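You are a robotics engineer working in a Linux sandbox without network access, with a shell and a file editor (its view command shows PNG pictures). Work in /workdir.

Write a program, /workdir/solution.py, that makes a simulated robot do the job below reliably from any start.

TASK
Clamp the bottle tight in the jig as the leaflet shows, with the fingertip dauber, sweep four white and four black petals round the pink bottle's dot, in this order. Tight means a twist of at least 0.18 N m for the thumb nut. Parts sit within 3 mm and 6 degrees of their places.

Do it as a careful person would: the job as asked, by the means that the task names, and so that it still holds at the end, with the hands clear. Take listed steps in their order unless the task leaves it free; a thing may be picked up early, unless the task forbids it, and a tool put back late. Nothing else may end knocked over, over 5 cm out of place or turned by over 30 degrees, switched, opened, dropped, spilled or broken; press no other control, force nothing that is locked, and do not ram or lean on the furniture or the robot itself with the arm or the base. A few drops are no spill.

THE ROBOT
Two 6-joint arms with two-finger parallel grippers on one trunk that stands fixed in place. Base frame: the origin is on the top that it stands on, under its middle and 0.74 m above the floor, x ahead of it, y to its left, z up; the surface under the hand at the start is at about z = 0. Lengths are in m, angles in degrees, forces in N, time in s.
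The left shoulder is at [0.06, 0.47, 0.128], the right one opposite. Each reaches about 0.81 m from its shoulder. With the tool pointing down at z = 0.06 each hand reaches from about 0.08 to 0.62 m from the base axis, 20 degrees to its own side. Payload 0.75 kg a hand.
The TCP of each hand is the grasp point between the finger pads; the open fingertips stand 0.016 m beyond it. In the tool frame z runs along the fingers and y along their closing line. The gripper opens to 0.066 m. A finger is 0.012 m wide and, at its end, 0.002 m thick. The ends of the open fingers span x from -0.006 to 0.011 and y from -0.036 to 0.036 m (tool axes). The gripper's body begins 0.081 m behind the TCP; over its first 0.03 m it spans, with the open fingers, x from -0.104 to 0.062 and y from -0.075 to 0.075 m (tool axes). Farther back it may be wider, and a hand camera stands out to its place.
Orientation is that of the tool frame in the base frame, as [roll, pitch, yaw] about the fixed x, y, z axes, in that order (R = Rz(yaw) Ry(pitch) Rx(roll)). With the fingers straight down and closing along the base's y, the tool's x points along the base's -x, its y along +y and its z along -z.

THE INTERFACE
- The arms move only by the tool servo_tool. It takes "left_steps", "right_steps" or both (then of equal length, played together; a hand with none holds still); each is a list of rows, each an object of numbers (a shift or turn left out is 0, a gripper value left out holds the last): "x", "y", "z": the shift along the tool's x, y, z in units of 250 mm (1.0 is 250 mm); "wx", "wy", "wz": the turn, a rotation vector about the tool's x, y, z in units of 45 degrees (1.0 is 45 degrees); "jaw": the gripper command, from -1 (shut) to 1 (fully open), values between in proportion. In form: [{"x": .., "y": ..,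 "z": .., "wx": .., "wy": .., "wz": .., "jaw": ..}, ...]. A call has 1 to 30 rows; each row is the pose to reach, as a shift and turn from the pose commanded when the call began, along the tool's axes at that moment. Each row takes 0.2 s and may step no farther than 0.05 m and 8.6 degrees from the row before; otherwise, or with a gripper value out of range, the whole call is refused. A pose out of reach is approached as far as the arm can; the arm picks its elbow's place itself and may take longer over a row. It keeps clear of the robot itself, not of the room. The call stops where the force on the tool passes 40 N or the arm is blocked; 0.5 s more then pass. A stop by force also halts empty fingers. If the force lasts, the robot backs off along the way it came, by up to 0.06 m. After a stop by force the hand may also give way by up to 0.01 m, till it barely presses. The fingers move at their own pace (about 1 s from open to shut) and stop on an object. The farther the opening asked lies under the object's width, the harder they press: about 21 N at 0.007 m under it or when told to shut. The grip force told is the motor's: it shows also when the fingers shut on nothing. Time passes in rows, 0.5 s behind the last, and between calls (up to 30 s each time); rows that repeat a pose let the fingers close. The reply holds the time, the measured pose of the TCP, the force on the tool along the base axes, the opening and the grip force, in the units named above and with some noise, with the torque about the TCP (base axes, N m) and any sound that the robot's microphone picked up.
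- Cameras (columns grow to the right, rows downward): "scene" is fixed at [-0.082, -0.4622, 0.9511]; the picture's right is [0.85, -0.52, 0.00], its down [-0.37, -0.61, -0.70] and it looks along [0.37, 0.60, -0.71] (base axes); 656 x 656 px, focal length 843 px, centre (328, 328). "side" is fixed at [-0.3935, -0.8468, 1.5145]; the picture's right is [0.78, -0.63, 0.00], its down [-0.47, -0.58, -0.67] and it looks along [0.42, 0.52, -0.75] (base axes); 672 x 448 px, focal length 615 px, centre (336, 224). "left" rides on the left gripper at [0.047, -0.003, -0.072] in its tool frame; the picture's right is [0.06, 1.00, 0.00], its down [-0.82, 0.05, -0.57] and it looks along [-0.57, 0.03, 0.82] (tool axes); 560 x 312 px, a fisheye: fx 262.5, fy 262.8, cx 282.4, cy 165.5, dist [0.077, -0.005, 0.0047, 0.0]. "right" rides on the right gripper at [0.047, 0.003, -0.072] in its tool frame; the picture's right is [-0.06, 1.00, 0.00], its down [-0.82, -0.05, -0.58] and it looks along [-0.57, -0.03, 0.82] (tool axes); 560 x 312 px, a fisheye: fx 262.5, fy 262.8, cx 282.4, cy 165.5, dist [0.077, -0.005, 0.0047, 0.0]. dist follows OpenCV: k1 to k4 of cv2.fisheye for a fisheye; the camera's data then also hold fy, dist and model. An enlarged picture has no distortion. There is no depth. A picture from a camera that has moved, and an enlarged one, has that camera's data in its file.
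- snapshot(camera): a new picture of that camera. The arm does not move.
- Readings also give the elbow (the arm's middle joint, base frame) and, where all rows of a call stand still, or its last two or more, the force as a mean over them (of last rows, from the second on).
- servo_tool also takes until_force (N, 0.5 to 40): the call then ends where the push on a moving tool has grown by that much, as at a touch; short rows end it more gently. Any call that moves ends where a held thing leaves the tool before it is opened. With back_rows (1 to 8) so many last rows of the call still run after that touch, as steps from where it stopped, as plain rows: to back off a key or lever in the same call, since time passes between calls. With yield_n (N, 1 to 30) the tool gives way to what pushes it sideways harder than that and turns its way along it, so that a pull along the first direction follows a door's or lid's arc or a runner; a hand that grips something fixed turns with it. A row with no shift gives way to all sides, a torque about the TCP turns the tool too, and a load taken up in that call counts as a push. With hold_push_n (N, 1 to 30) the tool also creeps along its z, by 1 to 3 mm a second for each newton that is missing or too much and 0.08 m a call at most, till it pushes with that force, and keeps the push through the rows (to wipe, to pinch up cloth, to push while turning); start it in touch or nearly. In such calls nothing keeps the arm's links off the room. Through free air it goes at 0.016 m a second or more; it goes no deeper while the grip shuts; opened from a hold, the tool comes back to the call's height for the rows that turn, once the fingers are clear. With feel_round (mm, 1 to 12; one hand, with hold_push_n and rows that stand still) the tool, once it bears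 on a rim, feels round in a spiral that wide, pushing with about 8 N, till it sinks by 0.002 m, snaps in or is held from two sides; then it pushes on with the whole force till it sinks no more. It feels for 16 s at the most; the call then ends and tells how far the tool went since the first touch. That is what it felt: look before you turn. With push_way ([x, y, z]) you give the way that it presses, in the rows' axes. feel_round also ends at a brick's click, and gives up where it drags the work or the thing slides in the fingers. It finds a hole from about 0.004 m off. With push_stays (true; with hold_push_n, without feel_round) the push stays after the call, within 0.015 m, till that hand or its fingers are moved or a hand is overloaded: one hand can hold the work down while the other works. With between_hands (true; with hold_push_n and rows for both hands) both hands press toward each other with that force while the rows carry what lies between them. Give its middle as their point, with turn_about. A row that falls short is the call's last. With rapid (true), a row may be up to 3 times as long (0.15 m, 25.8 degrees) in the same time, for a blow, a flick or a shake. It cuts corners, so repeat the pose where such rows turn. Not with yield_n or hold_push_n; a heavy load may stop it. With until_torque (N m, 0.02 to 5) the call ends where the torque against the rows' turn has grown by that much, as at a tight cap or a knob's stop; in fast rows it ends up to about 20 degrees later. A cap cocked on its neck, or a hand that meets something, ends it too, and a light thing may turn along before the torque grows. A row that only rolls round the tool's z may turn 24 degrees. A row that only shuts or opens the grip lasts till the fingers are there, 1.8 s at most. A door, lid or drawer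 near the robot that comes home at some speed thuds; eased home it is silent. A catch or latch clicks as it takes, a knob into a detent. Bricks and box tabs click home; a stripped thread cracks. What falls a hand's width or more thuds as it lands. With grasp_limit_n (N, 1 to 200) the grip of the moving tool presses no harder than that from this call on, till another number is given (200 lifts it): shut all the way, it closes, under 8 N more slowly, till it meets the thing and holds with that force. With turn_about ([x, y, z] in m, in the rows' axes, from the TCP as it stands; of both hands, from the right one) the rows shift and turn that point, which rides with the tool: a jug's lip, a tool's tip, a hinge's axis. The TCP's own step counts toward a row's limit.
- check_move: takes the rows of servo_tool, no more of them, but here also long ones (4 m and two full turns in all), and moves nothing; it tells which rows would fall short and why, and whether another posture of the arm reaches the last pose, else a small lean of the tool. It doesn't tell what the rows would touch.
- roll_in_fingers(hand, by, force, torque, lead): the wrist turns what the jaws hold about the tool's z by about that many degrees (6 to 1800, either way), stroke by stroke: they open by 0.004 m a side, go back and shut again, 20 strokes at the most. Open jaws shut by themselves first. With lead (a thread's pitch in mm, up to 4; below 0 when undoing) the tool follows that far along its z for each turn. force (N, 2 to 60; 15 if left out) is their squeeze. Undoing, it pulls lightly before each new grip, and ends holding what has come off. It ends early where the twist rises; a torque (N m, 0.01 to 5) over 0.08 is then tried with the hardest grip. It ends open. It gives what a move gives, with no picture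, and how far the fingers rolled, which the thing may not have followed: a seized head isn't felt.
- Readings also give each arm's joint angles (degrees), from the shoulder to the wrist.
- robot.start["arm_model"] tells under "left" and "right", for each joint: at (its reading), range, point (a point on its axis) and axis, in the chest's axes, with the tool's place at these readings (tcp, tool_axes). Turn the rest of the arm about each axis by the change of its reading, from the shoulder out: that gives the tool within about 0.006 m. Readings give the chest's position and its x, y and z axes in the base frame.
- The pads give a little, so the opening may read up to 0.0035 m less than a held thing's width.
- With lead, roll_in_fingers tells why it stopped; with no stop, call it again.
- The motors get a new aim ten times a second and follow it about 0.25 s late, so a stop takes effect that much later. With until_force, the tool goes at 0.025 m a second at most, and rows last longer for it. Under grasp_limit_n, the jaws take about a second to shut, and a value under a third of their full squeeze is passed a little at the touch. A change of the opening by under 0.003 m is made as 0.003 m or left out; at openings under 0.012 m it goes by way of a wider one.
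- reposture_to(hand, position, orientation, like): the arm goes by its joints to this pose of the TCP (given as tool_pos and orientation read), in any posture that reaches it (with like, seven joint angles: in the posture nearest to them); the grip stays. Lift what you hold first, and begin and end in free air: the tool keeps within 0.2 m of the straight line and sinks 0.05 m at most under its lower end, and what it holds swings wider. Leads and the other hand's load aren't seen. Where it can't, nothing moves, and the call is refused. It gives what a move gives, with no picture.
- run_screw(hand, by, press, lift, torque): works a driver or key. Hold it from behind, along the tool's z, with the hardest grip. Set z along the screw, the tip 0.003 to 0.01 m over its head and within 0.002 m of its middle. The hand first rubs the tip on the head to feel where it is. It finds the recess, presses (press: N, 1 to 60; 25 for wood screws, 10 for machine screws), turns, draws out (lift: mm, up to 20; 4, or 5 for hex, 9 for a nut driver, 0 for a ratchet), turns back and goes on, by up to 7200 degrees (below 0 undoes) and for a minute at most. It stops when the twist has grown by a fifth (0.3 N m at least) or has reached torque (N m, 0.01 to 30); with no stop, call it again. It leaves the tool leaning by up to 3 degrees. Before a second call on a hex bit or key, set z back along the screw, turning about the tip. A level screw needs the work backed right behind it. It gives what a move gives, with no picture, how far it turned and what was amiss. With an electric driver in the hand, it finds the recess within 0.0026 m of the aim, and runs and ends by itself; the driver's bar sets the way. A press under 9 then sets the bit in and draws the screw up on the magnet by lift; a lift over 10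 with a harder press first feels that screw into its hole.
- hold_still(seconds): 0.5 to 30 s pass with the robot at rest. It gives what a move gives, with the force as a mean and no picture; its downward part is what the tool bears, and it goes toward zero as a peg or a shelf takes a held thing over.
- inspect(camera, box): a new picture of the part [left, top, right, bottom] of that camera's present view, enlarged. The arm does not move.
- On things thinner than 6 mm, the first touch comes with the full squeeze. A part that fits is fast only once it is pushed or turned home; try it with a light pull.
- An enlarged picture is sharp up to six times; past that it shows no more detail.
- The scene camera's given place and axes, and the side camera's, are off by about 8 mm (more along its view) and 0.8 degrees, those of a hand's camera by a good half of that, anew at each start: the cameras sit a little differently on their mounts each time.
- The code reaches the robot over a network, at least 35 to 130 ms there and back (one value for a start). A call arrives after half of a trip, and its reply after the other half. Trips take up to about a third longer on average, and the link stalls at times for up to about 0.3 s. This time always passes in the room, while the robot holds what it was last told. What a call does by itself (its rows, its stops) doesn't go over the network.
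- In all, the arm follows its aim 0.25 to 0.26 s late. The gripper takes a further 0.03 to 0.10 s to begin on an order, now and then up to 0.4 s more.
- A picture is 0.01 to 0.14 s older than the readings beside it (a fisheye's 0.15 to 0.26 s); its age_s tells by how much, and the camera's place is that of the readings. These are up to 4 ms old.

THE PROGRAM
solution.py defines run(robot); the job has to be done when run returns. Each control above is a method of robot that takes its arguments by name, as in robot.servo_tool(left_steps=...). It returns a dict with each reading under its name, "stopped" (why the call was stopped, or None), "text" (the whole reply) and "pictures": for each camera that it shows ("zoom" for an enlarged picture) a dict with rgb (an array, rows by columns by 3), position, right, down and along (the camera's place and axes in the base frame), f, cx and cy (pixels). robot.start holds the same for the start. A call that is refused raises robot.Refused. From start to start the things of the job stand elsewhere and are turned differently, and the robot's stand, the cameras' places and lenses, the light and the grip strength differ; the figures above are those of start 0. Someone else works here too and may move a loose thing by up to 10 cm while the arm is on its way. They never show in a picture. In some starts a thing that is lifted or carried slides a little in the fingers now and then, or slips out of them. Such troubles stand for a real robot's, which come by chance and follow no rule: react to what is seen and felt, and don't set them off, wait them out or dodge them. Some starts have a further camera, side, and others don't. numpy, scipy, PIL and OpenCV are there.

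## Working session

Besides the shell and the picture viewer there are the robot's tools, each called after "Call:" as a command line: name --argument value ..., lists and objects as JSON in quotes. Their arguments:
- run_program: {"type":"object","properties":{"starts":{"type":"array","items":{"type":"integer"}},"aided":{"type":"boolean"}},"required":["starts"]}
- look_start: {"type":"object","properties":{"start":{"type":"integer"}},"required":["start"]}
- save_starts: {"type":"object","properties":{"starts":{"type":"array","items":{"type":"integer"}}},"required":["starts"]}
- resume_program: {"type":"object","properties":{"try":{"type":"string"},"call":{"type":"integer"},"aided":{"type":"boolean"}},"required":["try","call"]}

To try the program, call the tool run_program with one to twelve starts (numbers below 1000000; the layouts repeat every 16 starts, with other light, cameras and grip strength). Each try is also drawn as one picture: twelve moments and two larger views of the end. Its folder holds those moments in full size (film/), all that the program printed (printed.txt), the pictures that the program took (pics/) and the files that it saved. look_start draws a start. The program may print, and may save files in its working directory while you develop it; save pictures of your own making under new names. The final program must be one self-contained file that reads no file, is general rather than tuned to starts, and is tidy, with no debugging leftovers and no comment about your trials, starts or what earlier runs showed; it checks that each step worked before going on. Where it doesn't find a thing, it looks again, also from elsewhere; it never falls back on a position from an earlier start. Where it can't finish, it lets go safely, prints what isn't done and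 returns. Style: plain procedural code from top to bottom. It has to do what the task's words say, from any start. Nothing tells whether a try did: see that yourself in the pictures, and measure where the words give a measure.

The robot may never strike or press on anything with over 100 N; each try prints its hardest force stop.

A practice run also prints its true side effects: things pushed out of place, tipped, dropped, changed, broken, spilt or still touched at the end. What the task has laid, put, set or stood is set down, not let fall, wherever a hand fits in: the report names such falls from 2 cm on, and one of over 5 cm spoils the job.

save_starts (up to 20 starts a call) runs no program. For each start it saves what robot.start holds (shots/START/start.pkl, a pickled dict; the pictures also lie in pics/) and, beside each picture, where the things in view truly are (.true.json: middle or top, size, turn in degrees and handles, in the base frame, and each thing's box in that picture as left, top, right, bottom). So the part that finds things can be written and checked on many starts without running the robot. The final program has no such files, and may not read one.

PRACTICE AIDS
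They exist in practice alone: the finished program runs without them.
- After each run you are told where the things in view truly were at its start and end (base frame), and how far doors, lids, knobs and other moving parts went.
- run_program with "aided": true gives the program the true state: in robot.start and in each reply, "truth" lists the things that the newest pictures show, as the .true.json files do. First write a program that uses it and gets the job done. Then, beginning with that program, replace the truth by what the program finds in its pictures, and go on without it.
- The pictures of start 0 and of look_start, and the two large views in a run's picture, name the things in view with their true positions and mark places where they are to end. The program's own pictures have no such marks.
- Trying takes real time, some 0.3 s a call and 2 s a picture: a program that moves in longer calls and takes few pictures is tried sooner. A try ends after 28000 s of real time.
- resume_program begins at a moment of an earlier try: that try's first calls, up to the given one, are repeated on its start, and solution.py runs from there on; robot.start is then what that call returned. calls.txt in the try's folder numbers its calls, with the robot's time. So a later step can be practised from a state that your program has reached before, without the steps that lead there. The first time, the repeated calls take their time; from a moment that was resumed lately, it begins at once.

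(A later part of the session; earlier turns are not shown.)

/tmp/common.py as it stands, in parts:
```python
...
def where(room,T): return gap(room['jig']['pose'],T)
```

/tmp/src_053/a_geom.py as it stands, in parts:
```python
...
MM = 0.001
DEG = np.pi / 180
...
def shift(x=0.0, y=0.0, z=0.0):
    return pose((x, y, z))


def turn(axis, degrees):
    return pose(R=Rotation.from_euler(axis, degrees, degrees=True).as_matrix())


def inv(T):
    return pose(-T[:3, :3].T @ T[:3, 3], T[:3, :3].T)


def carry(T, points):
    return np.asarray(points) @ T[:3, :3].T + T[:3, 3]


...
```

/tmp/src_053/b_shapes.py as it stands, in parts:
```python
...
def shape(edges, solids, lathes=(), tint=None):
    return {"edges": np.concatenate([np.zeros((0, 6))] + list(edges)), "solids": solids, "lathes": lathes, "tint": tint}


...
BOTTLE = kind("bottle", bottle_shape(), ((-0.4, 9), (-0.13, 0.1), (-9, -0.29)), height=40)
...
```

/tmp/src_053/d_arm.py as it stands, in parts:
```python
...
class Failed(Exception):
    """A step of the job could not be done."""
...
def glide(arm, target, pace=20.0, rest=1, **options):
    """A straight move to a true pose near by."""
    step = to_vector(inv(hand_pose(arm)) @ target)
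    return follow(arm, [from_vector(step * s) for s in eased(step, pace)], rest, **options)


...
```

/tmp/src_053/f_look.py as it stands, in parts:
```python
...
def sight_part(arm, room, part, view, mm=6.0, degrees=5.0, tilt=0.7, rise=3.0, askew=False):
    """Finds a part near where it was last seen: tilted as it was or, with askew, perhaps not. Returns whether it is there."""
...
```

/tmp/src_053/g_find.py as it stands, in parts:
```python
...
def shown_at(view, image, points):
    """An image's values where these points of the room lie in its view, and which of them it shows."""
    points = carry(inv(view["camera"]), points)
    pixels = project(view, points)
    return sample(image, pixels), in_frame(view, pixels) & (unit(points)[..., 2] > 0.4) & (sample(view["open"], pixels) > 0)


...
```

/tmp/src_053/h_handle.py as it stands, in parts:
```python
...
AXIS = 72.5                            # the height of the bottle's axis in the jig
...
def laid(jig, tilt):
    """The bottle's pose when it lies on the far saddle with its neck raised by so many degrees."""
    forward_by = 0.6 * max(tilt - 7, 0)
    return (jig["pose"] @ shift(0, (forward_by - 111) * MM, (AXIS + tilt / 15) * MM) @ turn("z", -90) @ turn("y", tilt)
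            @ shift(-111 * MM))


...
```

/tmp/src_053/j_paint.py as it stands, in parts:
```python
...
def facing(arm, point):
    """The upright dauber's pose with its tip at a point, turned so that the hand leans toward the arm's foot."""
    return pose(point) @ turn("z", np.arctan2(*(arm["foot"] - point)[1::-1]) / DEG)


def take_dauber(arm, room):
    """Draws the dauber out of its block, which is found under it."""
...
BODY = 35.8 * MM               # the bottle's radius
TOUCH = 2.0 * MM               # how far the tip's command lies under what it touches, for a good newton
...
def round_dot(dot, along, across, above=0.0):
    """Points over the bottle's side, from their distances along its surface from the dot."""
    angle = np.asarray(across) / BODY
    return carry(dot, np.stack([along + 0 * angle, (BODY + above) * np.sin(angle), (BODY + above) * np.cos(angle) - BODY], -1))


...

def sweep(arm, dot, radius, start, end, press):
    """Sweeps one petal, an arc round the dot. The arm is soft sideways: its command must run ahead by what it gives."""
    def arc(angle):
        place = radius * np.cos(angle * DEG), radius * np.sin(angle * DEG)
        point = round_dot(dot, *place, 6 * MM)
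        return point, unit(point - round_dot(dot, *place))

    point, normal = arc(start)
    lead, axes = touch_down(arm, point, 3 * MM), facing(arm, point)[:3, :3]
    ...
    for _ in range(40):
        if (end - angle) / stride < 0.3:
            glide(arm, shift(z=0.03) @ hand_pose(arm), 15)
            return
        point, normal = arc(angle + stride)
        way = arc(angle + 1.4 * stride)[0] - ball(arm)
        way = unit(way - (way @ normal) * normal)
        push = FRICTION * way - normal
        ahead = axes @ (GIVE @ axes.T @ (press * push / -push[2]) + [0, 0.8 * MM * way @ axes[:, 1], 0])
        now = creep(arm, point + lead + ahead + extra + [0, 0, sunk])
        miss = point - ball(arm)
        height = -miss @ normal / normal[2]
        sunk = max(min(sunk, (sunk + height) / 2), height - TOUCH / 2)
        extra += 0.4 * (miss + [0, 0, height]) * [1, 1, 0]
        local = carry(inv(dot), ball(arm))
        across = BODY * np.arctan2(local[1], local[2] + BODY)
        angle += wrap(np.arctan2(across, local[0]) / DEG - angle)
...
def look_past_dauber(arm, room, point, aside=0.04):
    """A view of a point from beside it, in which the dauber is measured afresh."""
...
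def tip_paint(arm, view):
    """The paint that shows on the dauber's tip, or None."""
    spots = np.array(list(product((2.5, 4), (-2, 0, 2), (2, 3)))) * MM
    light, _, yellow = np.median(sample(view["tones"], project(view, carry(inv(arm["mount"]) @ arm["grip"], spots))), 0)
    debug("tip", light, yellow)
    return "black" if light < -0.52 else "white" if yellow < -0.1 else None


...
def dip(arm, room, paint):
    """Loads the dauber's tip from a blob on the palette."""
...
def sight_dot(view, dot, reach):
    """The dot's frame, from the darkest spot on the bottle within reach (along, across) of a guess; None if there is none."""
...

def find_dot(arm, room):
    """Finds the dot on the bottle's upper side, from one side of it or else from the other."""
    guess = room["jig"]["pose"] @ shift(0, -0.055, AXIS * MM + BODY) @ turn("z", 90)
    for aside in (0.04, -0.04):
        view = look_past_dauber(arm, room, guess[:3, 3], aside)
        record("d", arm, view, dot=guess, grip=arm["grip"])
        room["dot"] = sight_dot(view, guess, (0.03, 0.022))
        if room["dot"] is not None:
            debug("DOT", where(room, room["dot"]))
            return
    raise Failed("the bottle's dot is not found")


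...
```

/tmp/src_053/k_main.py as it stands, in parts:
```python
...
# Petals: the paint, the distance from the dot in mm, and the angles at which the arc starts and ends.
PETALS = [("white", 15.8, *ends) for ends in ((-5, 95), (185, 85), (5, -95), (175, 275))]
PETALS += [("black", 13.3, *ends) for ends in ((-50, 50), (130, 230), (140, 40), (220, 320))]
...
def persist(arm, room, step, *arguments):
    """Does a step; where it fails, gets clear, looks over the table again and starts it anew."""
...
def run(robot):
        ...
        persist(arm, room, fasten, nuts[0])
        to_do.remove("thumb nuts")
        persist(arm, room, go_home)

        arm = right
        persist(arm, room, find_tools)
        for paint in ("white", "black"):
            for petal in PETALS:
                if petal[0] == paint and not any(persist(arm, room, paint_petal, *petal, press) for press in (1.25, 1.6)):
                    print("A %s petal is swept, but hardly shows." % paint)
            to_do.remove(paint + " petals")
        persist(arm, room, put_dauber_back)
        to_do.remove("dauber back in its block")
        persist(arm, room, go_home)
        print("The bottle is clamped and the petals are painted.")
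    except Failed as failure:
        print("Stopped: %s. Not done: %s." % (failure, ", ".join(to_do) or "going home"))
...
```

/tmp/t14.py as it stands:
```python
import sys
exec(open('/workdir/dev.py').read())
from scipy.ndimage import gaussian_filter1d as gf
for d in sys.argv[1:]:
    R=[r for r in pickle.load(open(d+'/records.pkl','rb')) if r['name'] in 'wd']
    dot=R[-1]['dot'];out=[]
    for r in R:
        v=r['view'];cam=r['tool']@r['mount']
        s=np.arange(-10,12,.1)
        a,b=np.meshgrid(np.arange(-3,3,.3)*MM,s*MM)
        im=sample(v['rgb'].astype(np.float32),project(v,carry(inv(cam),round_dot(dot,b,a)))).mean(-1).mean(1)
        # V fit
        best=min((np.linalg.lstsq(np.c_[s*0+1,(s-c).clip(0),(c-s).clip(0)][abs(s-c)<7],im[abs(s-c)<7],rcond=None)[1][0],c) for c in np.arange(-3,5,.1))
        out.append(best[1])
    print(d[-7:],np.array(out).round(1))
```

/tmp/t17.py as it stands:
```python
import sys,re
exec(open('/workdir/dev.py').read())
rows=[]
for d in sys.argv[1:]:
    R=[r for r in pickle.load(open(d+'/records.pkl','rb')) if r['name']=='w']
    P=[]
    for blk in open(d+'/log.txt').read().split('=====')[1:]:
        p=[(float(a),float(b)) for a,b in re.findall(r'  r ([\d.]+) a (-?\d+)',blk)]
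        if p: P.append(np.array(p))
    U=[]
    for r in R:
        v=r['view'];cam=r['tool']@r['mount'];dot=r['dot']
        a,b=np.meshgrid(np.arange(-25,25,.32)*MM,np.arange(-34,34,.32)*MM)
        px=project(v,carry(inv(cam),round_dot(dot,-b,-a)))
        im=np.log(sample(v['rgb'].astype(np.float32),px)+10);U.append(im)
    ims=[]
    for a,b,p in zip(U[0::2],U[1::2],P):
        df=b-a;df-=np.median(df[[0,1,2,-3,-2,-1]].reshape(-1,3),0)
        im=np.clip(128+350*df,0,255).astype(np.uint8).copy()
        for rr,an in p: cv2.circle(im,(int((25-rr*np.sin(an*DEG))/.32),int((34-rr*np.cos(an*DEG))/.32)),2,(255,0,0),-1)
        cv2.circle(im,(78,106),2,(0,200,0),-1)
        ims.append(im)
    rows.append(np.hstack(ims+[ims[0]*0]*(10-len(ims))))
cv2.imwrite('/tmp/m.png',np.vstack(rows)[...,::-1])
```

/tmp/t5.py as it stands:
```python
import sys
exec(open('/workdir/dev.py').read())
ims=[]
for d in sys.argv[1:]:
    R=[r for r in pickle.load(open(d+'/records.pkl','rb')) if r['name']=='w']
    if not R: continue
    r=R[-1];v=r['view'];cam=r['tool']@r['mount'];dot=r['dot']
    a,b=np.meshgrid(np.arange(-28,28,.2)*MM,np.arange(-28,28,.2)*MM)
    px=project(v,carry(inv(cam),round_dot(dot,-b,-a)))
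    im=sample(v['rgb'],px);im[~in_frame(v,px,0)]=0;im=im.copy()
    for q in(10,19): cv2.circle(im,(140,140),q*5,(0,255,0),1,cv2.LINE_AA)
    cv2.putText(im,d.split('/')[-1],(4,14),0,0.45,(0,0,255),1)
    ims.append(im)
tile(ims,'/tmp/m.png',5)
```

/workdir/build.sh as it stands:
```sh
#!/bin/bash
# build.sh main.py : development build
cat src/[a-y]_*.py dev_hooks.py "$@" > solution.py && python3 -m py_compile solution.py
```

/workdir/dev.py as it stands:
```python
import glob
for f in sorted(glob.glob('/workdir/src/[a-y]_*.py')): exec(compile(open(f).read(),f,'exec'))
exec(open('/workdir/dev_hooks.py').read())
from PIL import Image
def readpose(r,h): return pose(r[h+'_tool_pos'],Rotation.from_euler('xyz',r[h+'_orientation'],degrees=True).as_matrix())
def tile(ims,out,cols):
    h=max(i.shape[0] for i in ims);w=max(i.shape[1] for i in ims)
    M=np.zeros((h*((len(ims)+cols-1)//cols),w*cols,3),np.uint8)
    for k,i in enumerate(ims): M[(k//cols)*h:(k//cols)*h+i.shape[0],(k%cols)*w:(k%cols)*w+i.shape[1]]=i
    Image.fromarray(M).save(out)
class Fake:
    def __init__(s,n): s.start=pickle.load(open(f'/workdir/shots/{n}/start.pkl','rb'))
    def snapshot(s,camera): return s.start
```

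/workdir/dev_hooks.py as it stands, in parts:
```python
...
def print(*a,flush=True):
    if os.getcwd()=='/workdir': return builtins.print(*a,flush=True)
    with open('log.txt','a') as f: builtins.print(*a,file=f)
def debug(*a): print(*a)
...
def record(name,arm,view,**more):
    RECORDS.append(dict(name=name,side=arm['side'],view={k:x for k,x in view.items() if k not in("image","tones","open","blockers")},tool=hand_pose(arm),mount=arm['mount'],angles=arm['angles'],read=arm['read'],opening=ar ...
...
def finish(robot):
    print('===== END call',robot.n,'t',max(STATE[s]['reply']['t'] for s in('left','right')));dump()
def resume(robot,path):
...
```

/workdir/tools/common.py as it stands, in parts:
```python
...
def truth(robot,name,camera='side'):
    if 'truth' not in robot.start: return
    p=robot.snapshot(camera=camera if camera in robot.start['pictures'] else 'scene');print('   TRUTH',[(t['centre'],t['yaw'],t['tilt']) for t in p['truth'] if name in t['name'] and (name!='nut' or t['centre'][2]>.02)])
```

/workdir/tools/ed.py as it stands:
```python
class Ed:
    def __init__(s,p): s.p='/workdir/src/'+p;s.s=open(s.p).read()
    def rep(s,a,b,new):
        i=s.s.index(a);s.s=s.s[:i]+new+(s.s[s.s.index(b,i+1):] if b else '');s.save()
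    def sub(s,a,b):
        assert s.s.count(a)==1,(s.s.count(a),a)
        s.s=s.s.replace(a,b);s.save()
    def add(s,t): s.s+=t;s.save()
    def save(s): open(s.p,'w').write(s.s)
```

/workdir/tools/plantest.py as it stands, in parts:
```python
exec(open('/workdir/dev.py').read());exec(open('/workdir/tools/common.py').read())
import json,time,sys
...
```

```bash
cd /workdir; cat > /tmp/e.py <<'EOF'
import sys; sys.path.insert(0,'/workdir/tools')
from ed import Ed
e=Ed('j_paint.py')
e.rep('def find_dot(arm, room):',None,'''def sight_slide(arm, room):
    """How far the bottle lies toward its neck from its place: it has some play between the end stops."""
    bottle, place = next(part for part in room["parts"] if part["kind"] is BOTTLE), laid(room["jig"], 0)
    for along, aside in ((0.14, -0.04), (0.16, 0.04)):
        view = look_past_dauber(arm, room, carry(place, [along, 0, BODY]), aside)
        bottle["pose"] = place
        if sight_part(arm, room, bottle, view, 3, 0.3, 0.2, 0.7):
            debug("SLIDE", -(inv(place) @ bottle["pose"])[0, 3] / MM);truth(arm["robot"], "pink", "scene")
            return -(inv(place) @ bottle["pose"])[0, 3]
    raise Failed("the bottle is not seen in the jig")


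def find_dot(arm, room):
    """Finds the dot on the bottle's upper side, from one side of it or else from the other."""
    guess = room["jig"]["pose"] @ shift(0, -0.055, AXIS * MM + BODY) @ turn("z", 90)
    for aside in (0.04, -0.04):
        view = look_past_dauber(arm, room, guess[:3, 3], aside)
        record("d", arm, view, dot=guess, grip=arm["grip"])
        dot = sight_dot(view, guess, (0.03, 0.022))
        if dot is not None:
            debug("DOT", where(room, dot))
            return dot
    raise Failed("the bottle's dot is not found")


def petal_shows(before, after, dot, paint, radius, start, end):
    """Whether a petal's strip has changed between two views: white paint takes the red away, black paint the light."""
    def change(distances, angles):
        distance, angle = np.meshgrid(distances * MM, angles * DEG)
        cells = round_dot(dot, distance * np.cos(angle), distance * np.sin(angle))
        return (shown_at(after, after["tones"], cells)[0] - shown_at(before, before["tones"], cells)[0]).reshape(-1, 3)

    beside = np.median(change(np.array([32]), np.arange(0, 360, 15)), 0)
    light, red, _ = np.percentile(change(radius + np.arange(-3, 4), np.linspace(start, end, 21)) - beside, 10, axis=0)
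    debug("petal change", light, red)
    return (red if paint == "white" else light) < -0.055


def paint_petal(arm, room, paint, radius, start, end):
    """Dips the dauber, sees that its tip has taken the paint, and sweeps a petal. Returns whether it shows."""
    if not arm["load"]:
        take_dauber(arm, room)
    dip(arm, room, paint)
    slide = sight_slide(arm, room)
    if room["dot"] is None:
        room["dot"] = find_dot(arm, room) @ shift(-slide)
    dot = room["dot"] @ shift(slide)
    before = look_past_dauber(arm, room, dot[:3, 3])
    record("w", arm, before, dot=dot, grip=arm["grip"])
    if tip_paint(arm, before) != paint:
        raise Failed("the dauber has not taken the %s paint" % paint)
    glide(arm, facing(arm, dot[:3, 3]) @ shift(0.02, 0, 0.03) @ inv(arm["grip"]))
    sweep(arm, dot, radius * MM, start, end)
    after = look_past_dauber(arm, room, dot[:3, 3])
    record("w", arm, after, dot=dot, grip=arm["grip"])
    return petal_shows(before, after, dot, paint, radius, start, end)
''')
e.sub('def sweep(arm, dot, radius, start, end, press):','def sweep(arm, dot, radius, start, end):')
e.sub('(press * push / -push[2])','(1.25 * TOUCH * push / -push[2])')
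k=Ed('k_main.py')
k.sub('persist(arm, room, paint_petal, *petal, press) for press in (1.25, 1.6)):','persist(arm, room, paint_petal, *petal) for _ in range(2)):')
EOF
python3 /tmp/e.py
cat > /tmp/x7.py <<'EOF'

def run(robot):
    robot,left,right,room=resume(robot,'/workdir/runs/053_start34/state_21.pkl')
    arm=right
    try:
        for petal in PETALS:
            print('SHOWS',persist(arm,room,paint_petal,*petal))
        sight_slide(arm,room)
    except Failed as f: print('Stopped',f)
    finally: finish(robot)
EOF
./build.sh tools/common.py /tmp/x7.py
```

```text
(no output)
```

Call:
resume_program --try "053_start34" --call 836 --aided true

```text
start 34: the program ran to its end; ended at 1568 s after 436 calls; force stops 0; side effects: none; picture: runs/056_start34/film.png
truly, at the start (base frame, m): bottle saddle middle [0.284, 0.468, 0.023], turned 129.0 degrees; end stop middle [0.43, 0.485, 0.043], turned -90.0 degrees; bottle saddle middle [0.357, 0.154, 0.023], turned 157.0 degrees; end stop middle [0.43, 0.385, 0.043], turned -90.0 degrees; neck rest middle [0.202, 0.376, 0.037], turned 78.0 degrees; clamp bar middle [0.388, 0.556, 0.007], turned -24.0 degrees; pink bottle middle [0.43, 0.1, 0.04], turned 0.0 degrees; thumb nut middle [0.339, 0.364, 0.009], turned 77.0 degrees; thumb nut middle [0.318, 0.53, 0.009], turned -18.0 degrees; fingertip dauber middle [0.432, -0.125, 0.05], turned -90.0 degrees; drying rack middle [0.28, -0.285, 0.014], turned -90.0 degrees; resin palette middle [0.442, -0.254, 0.008], turned 99.0 degrees; jig leaflet middle [0.634, 0.118, 0.133], turned -90.0 degrees; drying rack leaflet middle [0.624, -0.335, 0.133], turned -90.0 degrees
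truly, at the end (base frame, m): bottle saddle middle [0.275, 0.005, 0.029], turned 90.0 degrees; end stop middle [0.275, -0.044, 0.045], turned -90.0 degrees; bottle saddle middle [0.275, 0.095, 0.029], turned 90.0 degrees; end stop middle [0.275, 0.264, 0.045], turned -90.0 degrees; neck rest middle [0.274, 0.2, 0.055], turned 89.0 degrees; clamp bar middle [0.275, 0.2, 0.099], turned 90.0 degrees; pink bottle middle [0.275, 0.112, 0.073], turned 0.0 degrees; thumb nut middle [0.239, 0.2, 0.115], turned 48.0 degrees; thumb nut middle [0.311, 0.2, 0.115], turned -89.0 degrees; fingertip dauber middle [0.222, -0.051, 0.207], turned -70.0 degrees; drying rack middle [0.28, -0.285, 0.014], turned -90.0 degrees; resin palette middle [0.442, -0.253, 0.008], turned 102.0 degrees; jig leaflet middle [0.634, 0.118, 0.133], turned -90.0 degrees
```

```bash
cd /workdir; grep -E "SLIDE|TRUTH|SHOWS|petal change|Trouble|DOT|Stopped" runs/056_start34/log.txt; python3 /tmp/t14.py runs/056_start34; python3 /tmp/t17.py runs/056_start34 runs/053_start34; cp /tmp/m.png /tmp/a.png;  python3 /tmp/t5.py runs/056_start34 runs/053_start34; python3 - <<'EOF'
import cv2,numpy as np
a=cv2.imread('/tmp/a.png');b=cv2.imread('/tmp/m.png')
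w=max(a.shape[1],b.shape[1])
cv2.imwrite('/tmp/m.png',np.vstack([np.pad(x,((0,0),(0,w-x.shape[1]),(0,0))) for x in(a,b)]))
EOF
grep -E "^  r " runs/056_start34/log.txt | awk '{printf "%s/%s ", $2,$4} END{print ""}'
```

```text
SLIDE -1.0210501365089246
   TRUTH [([0.275, 0.109, 0.073], 0.0, 89)]
DOT [  0.73 -55.95 108.29   0.92   0.92  90.  ]
petal change 0.1997664 -0.1343787
SHOWS True
SLIDE -1.056977242940016
   TRUTH [([0.275, 0.109, 0.073], 0.0, 89)]
petal change 0.021297947 -0.12155001
SHOWS True
SLIDE 2.0305237759444124
   TRUTH [([0.275, 0.112, 0.073], 0.0, 89)]
petal change 0.00544422 -0.1283981
SHOWS True
SLIDE 0.7795321486745166
   TRUTH [([0.275, 0.111, 0.073], 0.0, 89)]
petal change -0.005912346 -0.1334252
SHOWS True
SLIDE 1.5255967306036649
   TRUTH [([0.275, 0.112, 0.073], 0.0, 89)]
petal change -0.28613675 -0.0043737893
SHOWS True
SLIDE 1.5700773804231543
   TRUTH [([0.275, 0.112, 0.073], 0.0, 89)]
petal change -0.3943001 -0.0055837557
SHOWS True
SLIDE 1.6931969594425471
   TRUTH [([0.275, 0.112, 0.073], 0.0, 89)]
petal change -0.51574045 -0.08485349
SHOWS True
SLIDE 1.7291755332961567
   TRUTH [([0.275, 0.112, 0.073], 0.0, 89)]
petal change -0.48718655 -0.06078453
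SHOWS True
SLIDE 2.007517375762491
   TRUTH [([0.275, 0.112, 0.073], 0.0, 89)]
start34 [ 4.9  4.9 -1.9 -1.7  0.8  1.  -0.5 -0.5  0.1  0.6 -0.3  0.2  0.5  1.4  0.5  0.8  0.6]
17.0/-7 16.4/-6 16.1/13 15.8/18 16.8/28 16.2/34 15.4/41 15.4/45 15.1/54 15.5/61 16.6/70 17.2/80 16.9/87 16.9/89 17.0/99 16.4/181 15.5/173 15.6/171 15.5/169 15.7/164 16.5/145 16.7/134 16.1/128 15.1/123 14.5/117 15.7/109 17.4/101 16.4/91 16.3/82 17.8/8 16.4/5 16.1/2 16.0/-2 16.3/-3 15.7/-7 15.9/-10 16.5/-15 17.1/-17 16.9/-18 17.1/-47 15.9/-51 15.7/-55 17.6/-69 16.9/-82 16.0/-94 16.1/184 15.9/187 14.5/192 14.4/193 14.4/196 16.5/204 18.2/217 16.6/225 15.4/237 15.3/248 15.7/257 15.7/266 16.3/277 13.6/-49 13.9/-45 14.3/-40 14.7/-35 14.2/-31 13.8/-27 13.2/-21 13.8/-8 13.7/3 13.2/15 13.2/19 14.9/36 14.9/43 14.0/53 13.0/131 13.2/139 13.2/150 14.1/160 13.7/171 12.7/182 12.2/192 12.5/196 14.2/209 14.4/218 13.7/229 15.2/119 13.1/105 12.5/94 13.9/83 13.9/69 13.9/57 13.8/51 13.5/43 13.4/37 12.7/237 13.0/254 13.8/264 13.9/274 13.6/284 13.4/286 12.5/301 12.9/309 13.4/319 
```

View /tmp/m.png

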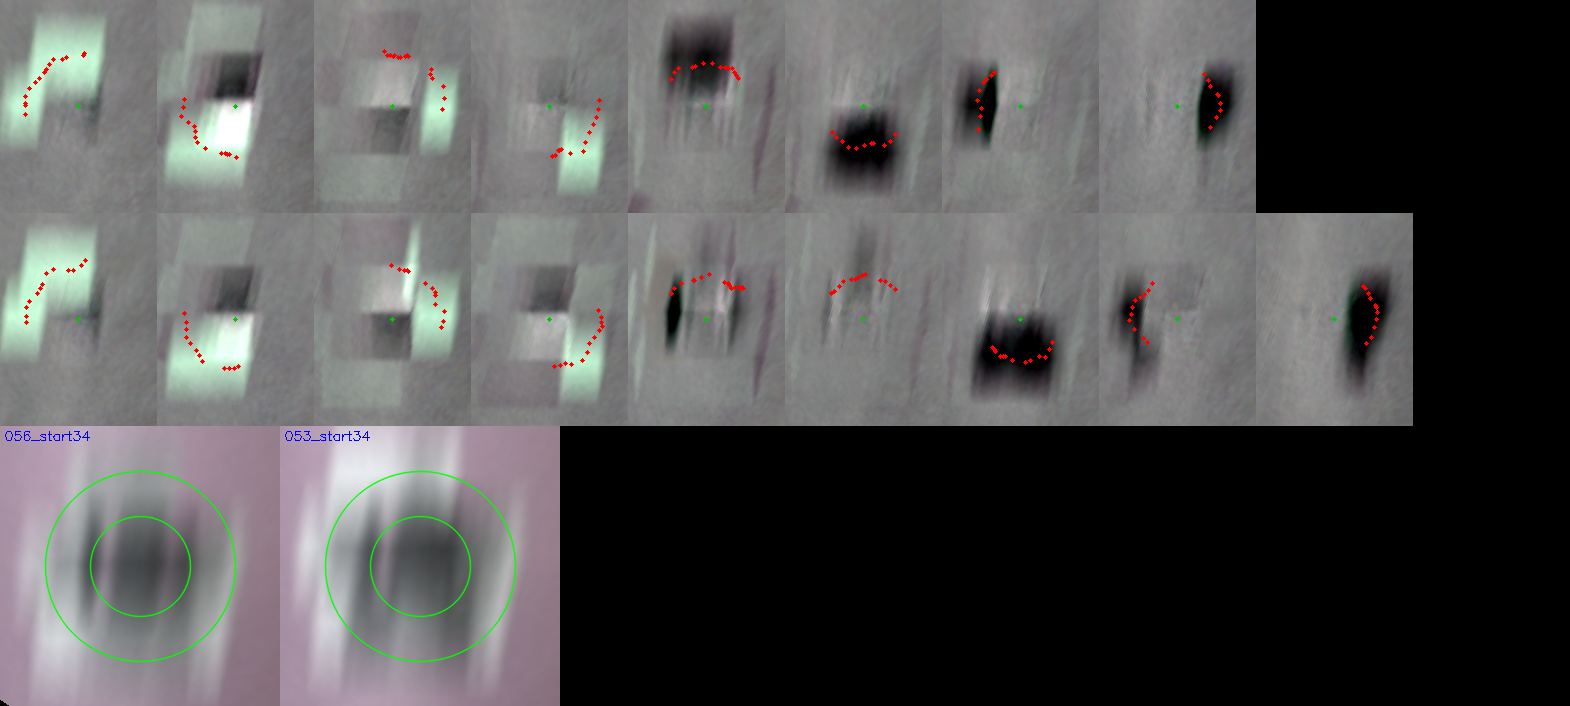

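```bash
cd /workdir; cat runs/053_start36/printed.txt | tail -5; tail -3 runs/053_start36/calls.txt | cut -c1-300; ls runs/053_start36/film; for s in 28 29 30 31 32 33 34 35 36 37 38 39; do echo -n "$s: "; grep -E "bottle off" runs/053_start$s/log.txt | tail -1 | cut -c1-60 | tr '\n' ' '; grep DOT runs/053_start$s/log.txt; done; sed -n '/===== 2 paint/,/===== 3/p' runs/056_start34/log.txt | grep -E "^  r|down|leads"
```

```text
1611 2129.0 s servo_tool
1612 2129.1 s snapshot
1613 2136.2 s servo_tool
00_0s.png
01_56s.png
02_118s.png
03_171s.png
04_305s.png
05_498s.png
06_765s.png
07_998s.png
08_1231s.png
09_1441s.png
10_1772s.png
11_2136s.png
28: bottle off [-0.48  0.91  0.12  0.    0.    0.05] {True: 0.00 DOT [  1.01 -54.99 108.29   1.27   1.27  89.99]
29: bottle off [ 0.05  1.    0.22  0.   -0.06  0.01] {True: 0.00 DOT [  1.34 -55.68 108.27   1.69   1.69  89.99]
30: bottle off [ 0.35  0.22  0.16  0.   -0.02 -0.22] {True: 0.00 DOT [  1.19 -56.44 108.28   1.49   1.49  89.99]
31: bottle off [-0.02  0.13  0.11  0.   -0.01  0.04] {True: 0.00 DOT [  1.38 -56.23 108.27   1.73   1.73  89.99]
32: bottle off [ 0.69 -0.53  0.2   0.    0.07  0.56] {True: 0.00 DOT [  0.45 -56.63 108.3    0.57   0.57  90.  ]
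33: bottle off [-0.65 -0.02  0.24  0.   -0.04  0.05] {True: 0.00 DOT [  0.33 -55.64 108.3    0.42   0.42  90.  ]
34: bottle off [-0.05  0.29  0.36  0.   -0.07 -0.04] {True: 0.00 DOT [  0.41 -55.77 108.3    0.52   0.52  90.  ]
35: bottle off [ 0.2   0.63  0.43  0.   -0.08  0.03] {True: 0.00 DOT [  0.93 -55.9  108.29   1.17   1.17  89.99]
36: bottle off [-0.49  1.04  0.12 -0.   -0.06 -0.19] {True: 0.00 DOT [  0.78 -55.61 108.29   0.98   0.98  90.  ]
37: bottle off [-0.71  0.51  0.09  0.    0.   -0.07] {True: 0.00 DOT [  0.7  -55.86 108.29   0.88   0.88  90.  ]
38: bottle off [-0.8   0.35  0.04  0.    0.    0.09] {True: 0.00 DOT [  0.69 -55.26 108.29   0.87   0.87  90.  ]
39: bottle off [ 0.47  1.15 -0.   -0.   -0.   -0.28] {True: 0.00 DOT [  0.45 -56.21 108.3    0.57   0.57  90.  ]
leads [ 0.19  0.07 -0.01 -0.3  -0.76]
   down [-0.38 -0.46  3.98] [ 0.39  0.46 -0.23]
   down [ 0.8  -0.56  3.22] [-0.79  0.56 -1.25]
   down [ 2.54 -0.04  3.22] [-2.53  0.04 -4.01]
leads [-8.32 -7.42 -7.33 -8.76 -8.55]
   down [ 0.4  -0.64  2.66] [-0.39  0.64 -1.07]
   down [ 0.63 -0.81  1.15] [-0.62  0.81 -0.49]
   down [ 0.25 -0.15 -0.74] [-0.25  0.16 -0.11]
   down [ 0.39 -0.01 -0.68] [-0.38  0.02 -2.06]
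   down [ 0.71  0.21 -0.58] [-0.71 -0.21 -4.1 ]
  r 16.4 a 181 h -1.1 extra [-0.06 -0.51  0.  ] lead [ 0.76 -6.46 -2.18]
  r 15.5 a 173 h -1.1 extra [ 0.1  -0.57  0.  ] lead [ 1.05 -6.02 -2.29]
  r 15.6 a 171 h -0.9 extra [ 0.35 -1.22  0.  ] lead [ 1.51 -6.84 -2.8 ]
  r 15.5 a 169 h -1.0 extra [ 0.65 -1.98  0.  ] lead [ 1.83 -7.71 -2.75]
  r 15.7 a 164 h -0.8 extra [ 0.75 -2.39  0.  ] lead [ 1.63 -7.45 -2.86]
  r 16.5 a 145 h -0.9 extra [ 0.57 -1.04  0.  ] lead [ 0.93 -3.34 -2.04]
  r 16.7 a 134 h -1.1 extra [ 0.41 -0.66  0.  ] lead [ 0.39 -3.15 -1.85]
  r 16.1 a 128 h -1.4 extra [ 0.23 -0.98  0.  ] lead [ 0.01 -3.51 -2.01]
  r 15.1 a 123 h -1.4 extra [ 0.4  -1.54  0.  ] lead [ 0.73 -4.44 -2.51]
  r 14.5 a 117 h -1.6 extra [ 0.71 -2.32  0.  ] lead [ 1.41 -5.95 -2.8 ]
  r 15.7 a 109 h -1.7 extra [ 0.86 -2.57  0.  ] lead [ 1.37 -5.41 -2.31]
  r 17.4 a 101 h -1.7 extra [ 0.63 -2.23  0.  ] lead [ 0.2  -2.8  -1.47]
  r 16.4 a 91 h -1.4 extra [ 0.81 -2.08  0.  ] lead [ 0.63  1.26 -2.04]
  r 16.3 a 82 h -1.7 extra [ 0.94 -2.1   0.  ] lead [ 0.73  0.32 -1.92]
```

View /workdir/runs/053_start36/film.png

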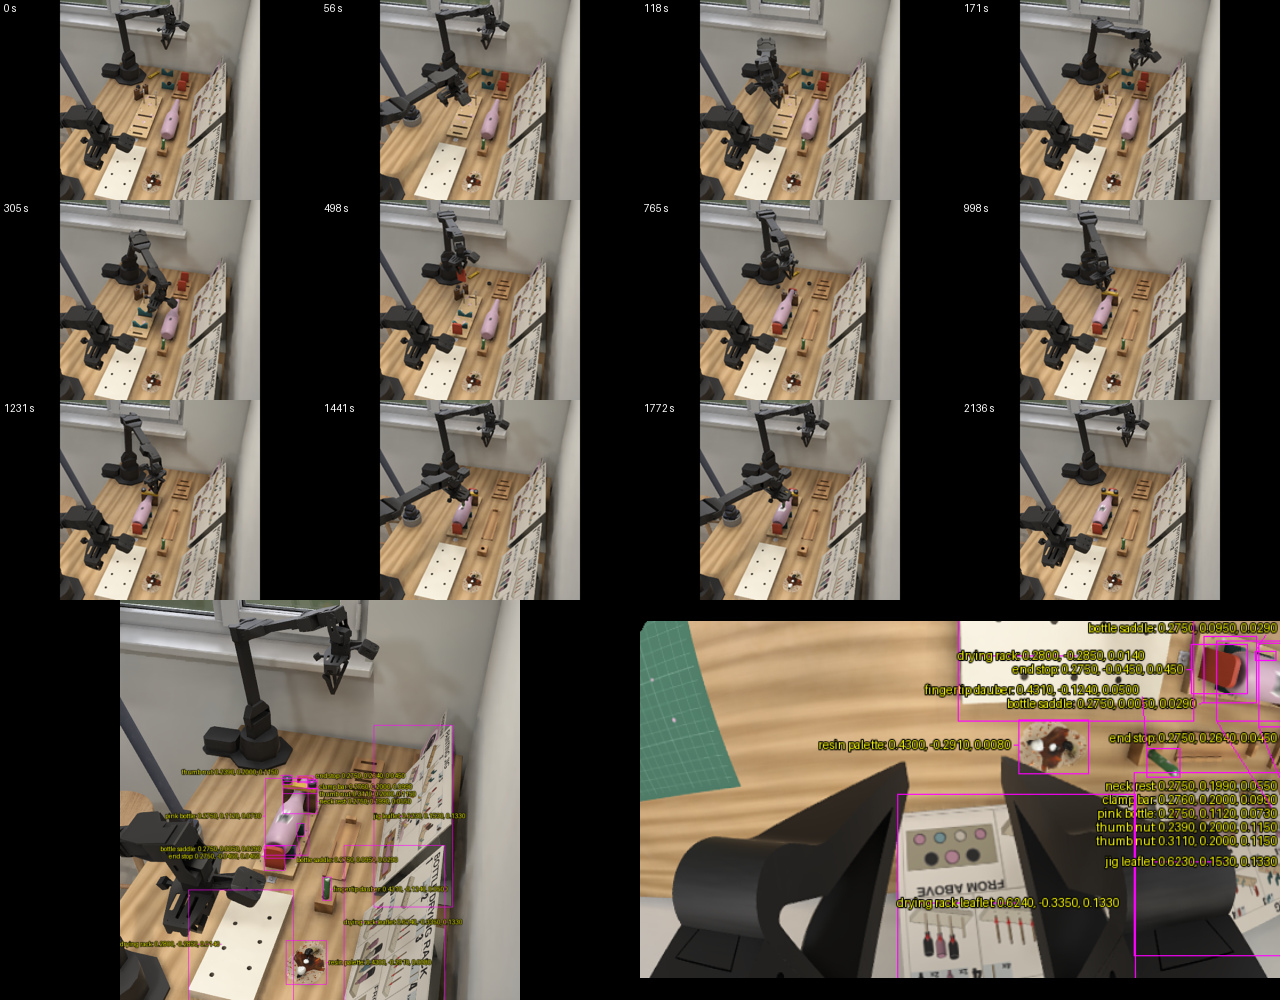

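```bash
cd /workdir; cat > /tmp/e.py <<'EOF'
import sys; sys.path.insert(0,'/workdir/tools')
from ed import Ed
k=Ed('k_main.py')
k.sub('((-5, 95), (185, 85), (5, -95), (175, 275))','((-5, 95), (185, 85), (175, 275), (5, -95))')
EOF
python3 /tmp/e.py; for s in 30 39 36; do grep -m1 "paint_petal" runs/053_start$s/log.txt; done
cat > /tmp/x7.py <<'EOF'

def run(robot):
    robot,left,right,room=resume(robot,'/workdir/runs/053_startSS/state_NN.pkl')
    arm=right
    try:
        for petal in PETALS:
            print('SHOWS',persist(arm,room,paint_petal,*petal))
        sight_slide(arm,room)
    except Failed as f: print('Stopped',f)
    finally: finish(robot)
EOF
cat > /tmp/show.sh <<'EOF'
grep -E "SLIDE|TRUTH|SHOWS|Trouble|Stopped" $1/log.txt | sed -E 's/SLIDE (-?[0-9]+\.[0-9]).*/\1/; s/.*TRUTH \[\(\[0.27., ([0-9.]+).*/(\1)/; s/SHOWS //' | tr '\n' ' '; echo
grep -E "^  r |=====" $1/log.txt | awk '/=====/{printf "\n";next}{printf "%s/%s ", $2,$4} END{print ""}'
EOF
chmod +x /tmp/show.sh
```

```text
===== 22 paint_petal white 15.8 -5 95 1.25 attempt 0 call 898 t 1230.9
===== 21 paint_petal white 15.8 -5 95 1.25 attempt 0 call 891 t 1177.9
===== 23 paint_petal white 15.8 -5 95 1.25 attempt 0 call 874 t 1330.0
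```

```bash
cd /workdir; sed 's/SS/30/; s/NN/22/' /tmp/x7.py > /tmp/x8.py; ./build.sh tools/common.py /tmp/x8.py
```

```text
(no output)
```

Call:
resume_program --try "053_start30" --call 898 --aided true

```text
start 30: the program ran to its end; ended at 1738 s after 442 calls; force stops 0; side effects: none; picture: runs/057_start30/film.png
truly, at the start (base frame, m): bottle saddle middle [0.374, 0.563, 0.023], turned 175.0 degrees; end stop middle [0.43, 0.485, 0.043], turned -90.0 degrees; bottle saddle middle [0.321, 0.336, 0.023], turned -122.0 degrees; end stop middle [0.43, 0.385, 0.043], turned -90.0 degrees; neck rest middle [0.329, 0.439, 0.037], turned -63.0 degrees; clamp bar middle [0.147, 0.301, 0.007], turned -86.0 degrees; pink bottle middle [0.43, 0.1, 0.04], turned 0.0 degrees; thumb nut middle [0.235, 0.531, 0.009], turned -94.0 degrees; thumb nut middle [0.426, 0.565, 0.009], turned -12.0 degrees; fingertip dauber middle [0.432, -0.125, 0.05], turned -90.0 degrees; drying rack middle [0.28, -0.285, 0.014], turned -90.0 degrees; resin palette middle [0.425, -0.259, 0.008], turned 97.0 degrees; drying rack leaflet middle [0.624, -0.335, 0.133], turned -90.0 degrees
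truly, at the end (base frame, m): bottle saddle middle [0.275, 0.095, 0.029], turned -90.0 degrees; end stop middle [0.275, -0.045, 0.045], turned -90.0 degrees; bottle saddle middle [0.275, 0.005, 0.029], turned -90.0 degrees; end stop middle [0.275, 0.264, 0.045], turned -90.0 degrees; neck rest middle [0.275, 0.2, 0.055], turned -90.0 degrees; clamp bar middle [0.276, 0.2, 0.099], turned -90.0 degrees; pink bottle middle [0.275, 0.111, 0.073], turned 0.0 degrees; thumb nut middle [0.239, 0.2, 0.115], turned 144.0 degrees; thumb nut middle [0.311, 0.2, 0.115], turned 16.0 degrees; fingertip dauber middle [0.222, -0.051, 0.203], turned -71.0 degrees; drying rack middle [0.28, -0.285, 0.014], turned -90.0 degrees; resin palette middle [0.428, -0.255, 0.008], turned 96.0 degrees; jig leaflet middle [0.612, 0.106, 0.133], turned -90.0 degrees
```

```bash
cd /workdir; /tmp/show.sh runs/057_start30; sed 's/SS/39/; s/NN/21/' /tmp/x7.py > /tmp/x8.py; ./build.sh tools/common.py /tmp/x8.py
```

```text
-1.6 (0.109) True -1.3 (0.109) True 0.4 (0.111) True 0.6 (0.111) True -0.0 (0.11) True 0.1 (0.111) True 0.0 (0.11) True 0.8 (0.111) True 0.7 (0.111) 

16.9/-4 15.7/-2 16.1/-1 15.4/8 15.3/12 15.9/17 19.5/36 17.4/46 16.8/51 16.2/59 16.3/67 16.6/75 16.7/83 16.9/94 
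15.2/186 15.5/181 15.6/178 15.7/167 15.8/165 15.2/161 16.8/139 16.2/130 15.8/124 15.2/119 14.9/112 16.9/103 16.0/94 16.2/87 
14.8/183 14.8/191 16.4/205 16.0/215 15.5/225 15.1/231 15.1/239 15.5/246 16.6/255 16.3/262 16.3/271 16.2/279 
17.0/-3 16.5/-8 15.9/-18 16.3/-37 16.1/-40 17.0/-51 15.9/-60 15.9/-60 15.8/-72 15.8/-80 15.5/-89 15.4/-93 
14.4/-42 14.3/-41 13.8/-36 14.0/-30 14.0/-30 13.3/-20 14.3/1 13.7/10 13.2/15 13.4/15 13.4/26 14.7/44 13.9/52 
12.1/130 13.2/138 13.2/138 13.4/142 13.8/144 14.2/155 14.0/157 13.5/164 13.9/182 13.2/193 13.7/206 15.0/220 14.1/233 
11.5/134 11.6/129 12.7/121 12.8/111 13.8/98 13.5/90 13.2/80 13.3/73 13.4/62 13.8/54 14.3/46 14.4/42 
13.1/234 12.9/248 12.8/258 13.5/270 13.3/282 13.5/292 13.8/302 13.6/307 13.5/314 13.0/322 
```

Call:
resume_program --try "053_start39" --call 891 --aided true

```text
start 39: the program ran to its end; ended at 1657 s after 429 calls; force stops 0; side effects: none; picture: runs/058_start39/film.png
truly, at the start (base frame, m): bottle saddle middle [0.32, 0.441, 0.023], turned 58.0 degrees; end stop middle [0.43, 0.485, 0.043], turned -90.0 degrees; bottle saddle middle [0.219, 0.518, 0.023], turned 6.0 degrees; end stop middle [0.43, 0.385, 0.043], turned -90.0 degrees; neck rest middle [0.122, 0.347, 0.037], turned 133.0 degrees; clamp bar middle [0.502, 0.534, 0.007], turned -178.0 degrees; pink bottle middle [0.43, 0.1, 0.04], turned 0.0 degrees; thumb nut middle [0.22, 0.357, 0.009], turned -105.0 degrees; thumb nut middle [0.167, 0.181, 0.009], turned 65.0 degrees; fingertip dauber middle [0.432, -0.125, 0.05], turned -90.0 degrees; drying rack middle [0.28, -0.285, 0.014], turned -90.0 degrees; drying rack leaflet middle [0.624, -0.335, 0.133], turned -90.0 degrees; resin palette middle [0.462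, -0.232, 0.008], turned 90.0 degrees
truly, at the end (base frame, m): bottle saddle middle [0.275, 0.005, 0.029], turned 90.0 degrees; end stop middle [0.275, -0.044, 0.045], turned -90.0 degrees; bottle saddle middle [0.275, 0.095, 0.029], turned -90.0 degrees; end stop middle [0.275, 0.264, 0.045], turned -90.0 degrees; neck rest middle [0.275, 0.2, 0.055], turned 90.0 degrees; clamp bar middle [0.276, 0.201, 0.099], turned -90.0 degrees; pink bottle middle [0.275, 0.111, 0.073], turned 0.0 degrees; thumb nut middle [0.239, 0.2, 0.115], turned -142.0 degrees; thumb nut middle [0.311, 0.2, 0.115], turned 142.0 degrees; fingertip dauber middle [0.223, -0.048, 0.205], turned -70.0 degrees; drying rack middle [0.28, -0.285, 0.014], turned -90.0 degrees; resin palette middle [0.465, -0.229, 0.008], turned 90.0 degrees
```

```bash
cd /workdir; /tmp/show.sh runs/058_start39
```

```text
-1.6 (0.108) True -1.4 (0.108) True 1.2 (0.111) True 1.3 (0.111) True 0.8 (0.111) True 0.7 (0.111) True 0.7 (0.111) True 1.0 (0.111) True 1.2 (0.111) 

15.8/-2 15.0/3 14.9/10 15.1/14 16.4/25 15.9/37 15.6/41 15.7/50 15.6/54 16.1/61 16.3/70 16.5/75 16.8/86 14.8/96 
14.7/186 15.2/182 16.4/172 16.6/169 15.6/166 16.0/152 15.6/142 14.7/131 14.8/127 15.3/122 17.4/109 16.7/100 16.1/92 16.0/85 
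16.2/185 16.7/196 15.8/201 15.5/208 15.7/216 15.5/224 15.4/229 15.0/237 15.1/243 15.2/254 16.5/264 16.0/271 15.5/278 
17.2/-5 17.2/-15 17.0/-32 15.9/-41 17.0/-51 15.3/-57 15.2/-57 16.0/-64 15.6/-73 15.1/-81 15.5/-86 15.3/-92 15.6/-101 
13.8/-35 13.9/-29 13.8/-24 13.6/-13 14.4/-4 14.1/5 13.0/9 12.5/18 13.0/34 12.8/42 12.9/46 12.7/54 
13.1/131 13.0/132 13.1/132 13.5/139 13.6/141 13.5/147 13.3/149 14.4/178 13.5/189 12.7/199 13.0/210 14.2/225 13.9/236 
11.4/134 13.2/120 12.3/112 11.6/103 12.5/94 13.1/83 12.9/70 14.3/61 13.2/54 13.1/47 13.6/37 
13.4/230 13.1/239 12.9/252 13.8/266 14.7/275 14.6/279 13.4/291 13.9/300 14.3/307 13.6/318 
```

```bash
cd /workdir; cat > /tmp/t19.py <<'EOF'
import re,sys,numpy as np
np.set_printoptions(precision=1,suppress=True,linewidth=200)
S={}
for d in sys.argv[1:]:
    for blk in open(d+'/log.txt').read().split('=====')[1:]:
        m=re.match(r' \d+ paint_petal (\w+) ([\d.]+) (-?\d+) (-?\d+) ?([\d.]*)',blk)
        if not m or m[5]=='1.6': continue
        p=np.array([(float(a),float(b)) for a,b in re.findall(r'  r ([\d.]+) a (-?\d+)',blk)])
        if len(p): S.setdefault((m[1],m[2],m[3],m[4]),[]).append(p)
for k,v in S.items():
    print(k,len(v),'mean %.1f'%np.mean([p[:,0].mean() for p in v]),'max',np.sort([p[:,0].max() for p in v])[-4:],'min',np.sort([p[:,0].min() for p in v])[:4],'first',np.percentile([p[0,1] for p in v],[0,50,100]),'last',np.percentile([p[-1,1] for p in v],[0,50,100]))
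EOF
python3 /tmp/t19.py runs/053_start{28,29,30,31,32,33,34,35,36,37,38,39} runs/056_start34 runs/057_start30 runs/058_start39
```

```text
('white', '15.8', '-5', '95') 15 mean 16.2 max [18.  18.1 19.1 19.5] min [14.6 14.8 14.9 14.9] first [-7. -3.  3.] last [ 93.  96. 103.]
('white', '15.8', '185', '85') 15 mean 15.9 max [17.8 18.2 19.7 19.7] min [14.1 14.2 14.5 14.7] first [179. 183. 188.] last [80. 85. 87.]
('white', '15.8', '5', '-95') 15 mean 16.1 max [17.8 18.2 18.3 18.4] min [14.8 14.9 15.1 15.1] first [-7.  1.  8.] last [-101.  -98.  -93.]
('white', '15.8', '175', '275') 15 mean 15.8 max [17.3 18.1 18.2 18.5] min [13.9 13.9 14.  14.3] first [175. 184. 189.] last [275. 277. 280.]
('black', '13.3', '-50', '50') 15 mean 13.8 max [15.5 15.5 15.6 16.4] min [12.5 12.5 12.7 12.8] first [-52. -43. -34.] last [48. 52. 57.]
('black', '13.3', '130', '230') 15 mean 13.5 max [14.9 15.  15.5 15.6] min [12.1 12.2 12.5 12.5] first [122. 131. 139.] last [228. 232. 236.]
('black', '13.3', '140', '40') 15 mean 13.3 max [14.9 15.2 15.3 15.8] min [11.4 11.4 11.4 11.5] first [119. 134. 140.] last [34. 39. 42.]
('black', '13.3', '220', '320') 15 mean 13.4 max [14.2 14.7 14.7 14.9] min [11.7 12.1 12.4 12.4] first [228. 234. 240.] last [317. 322. 327.]
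```

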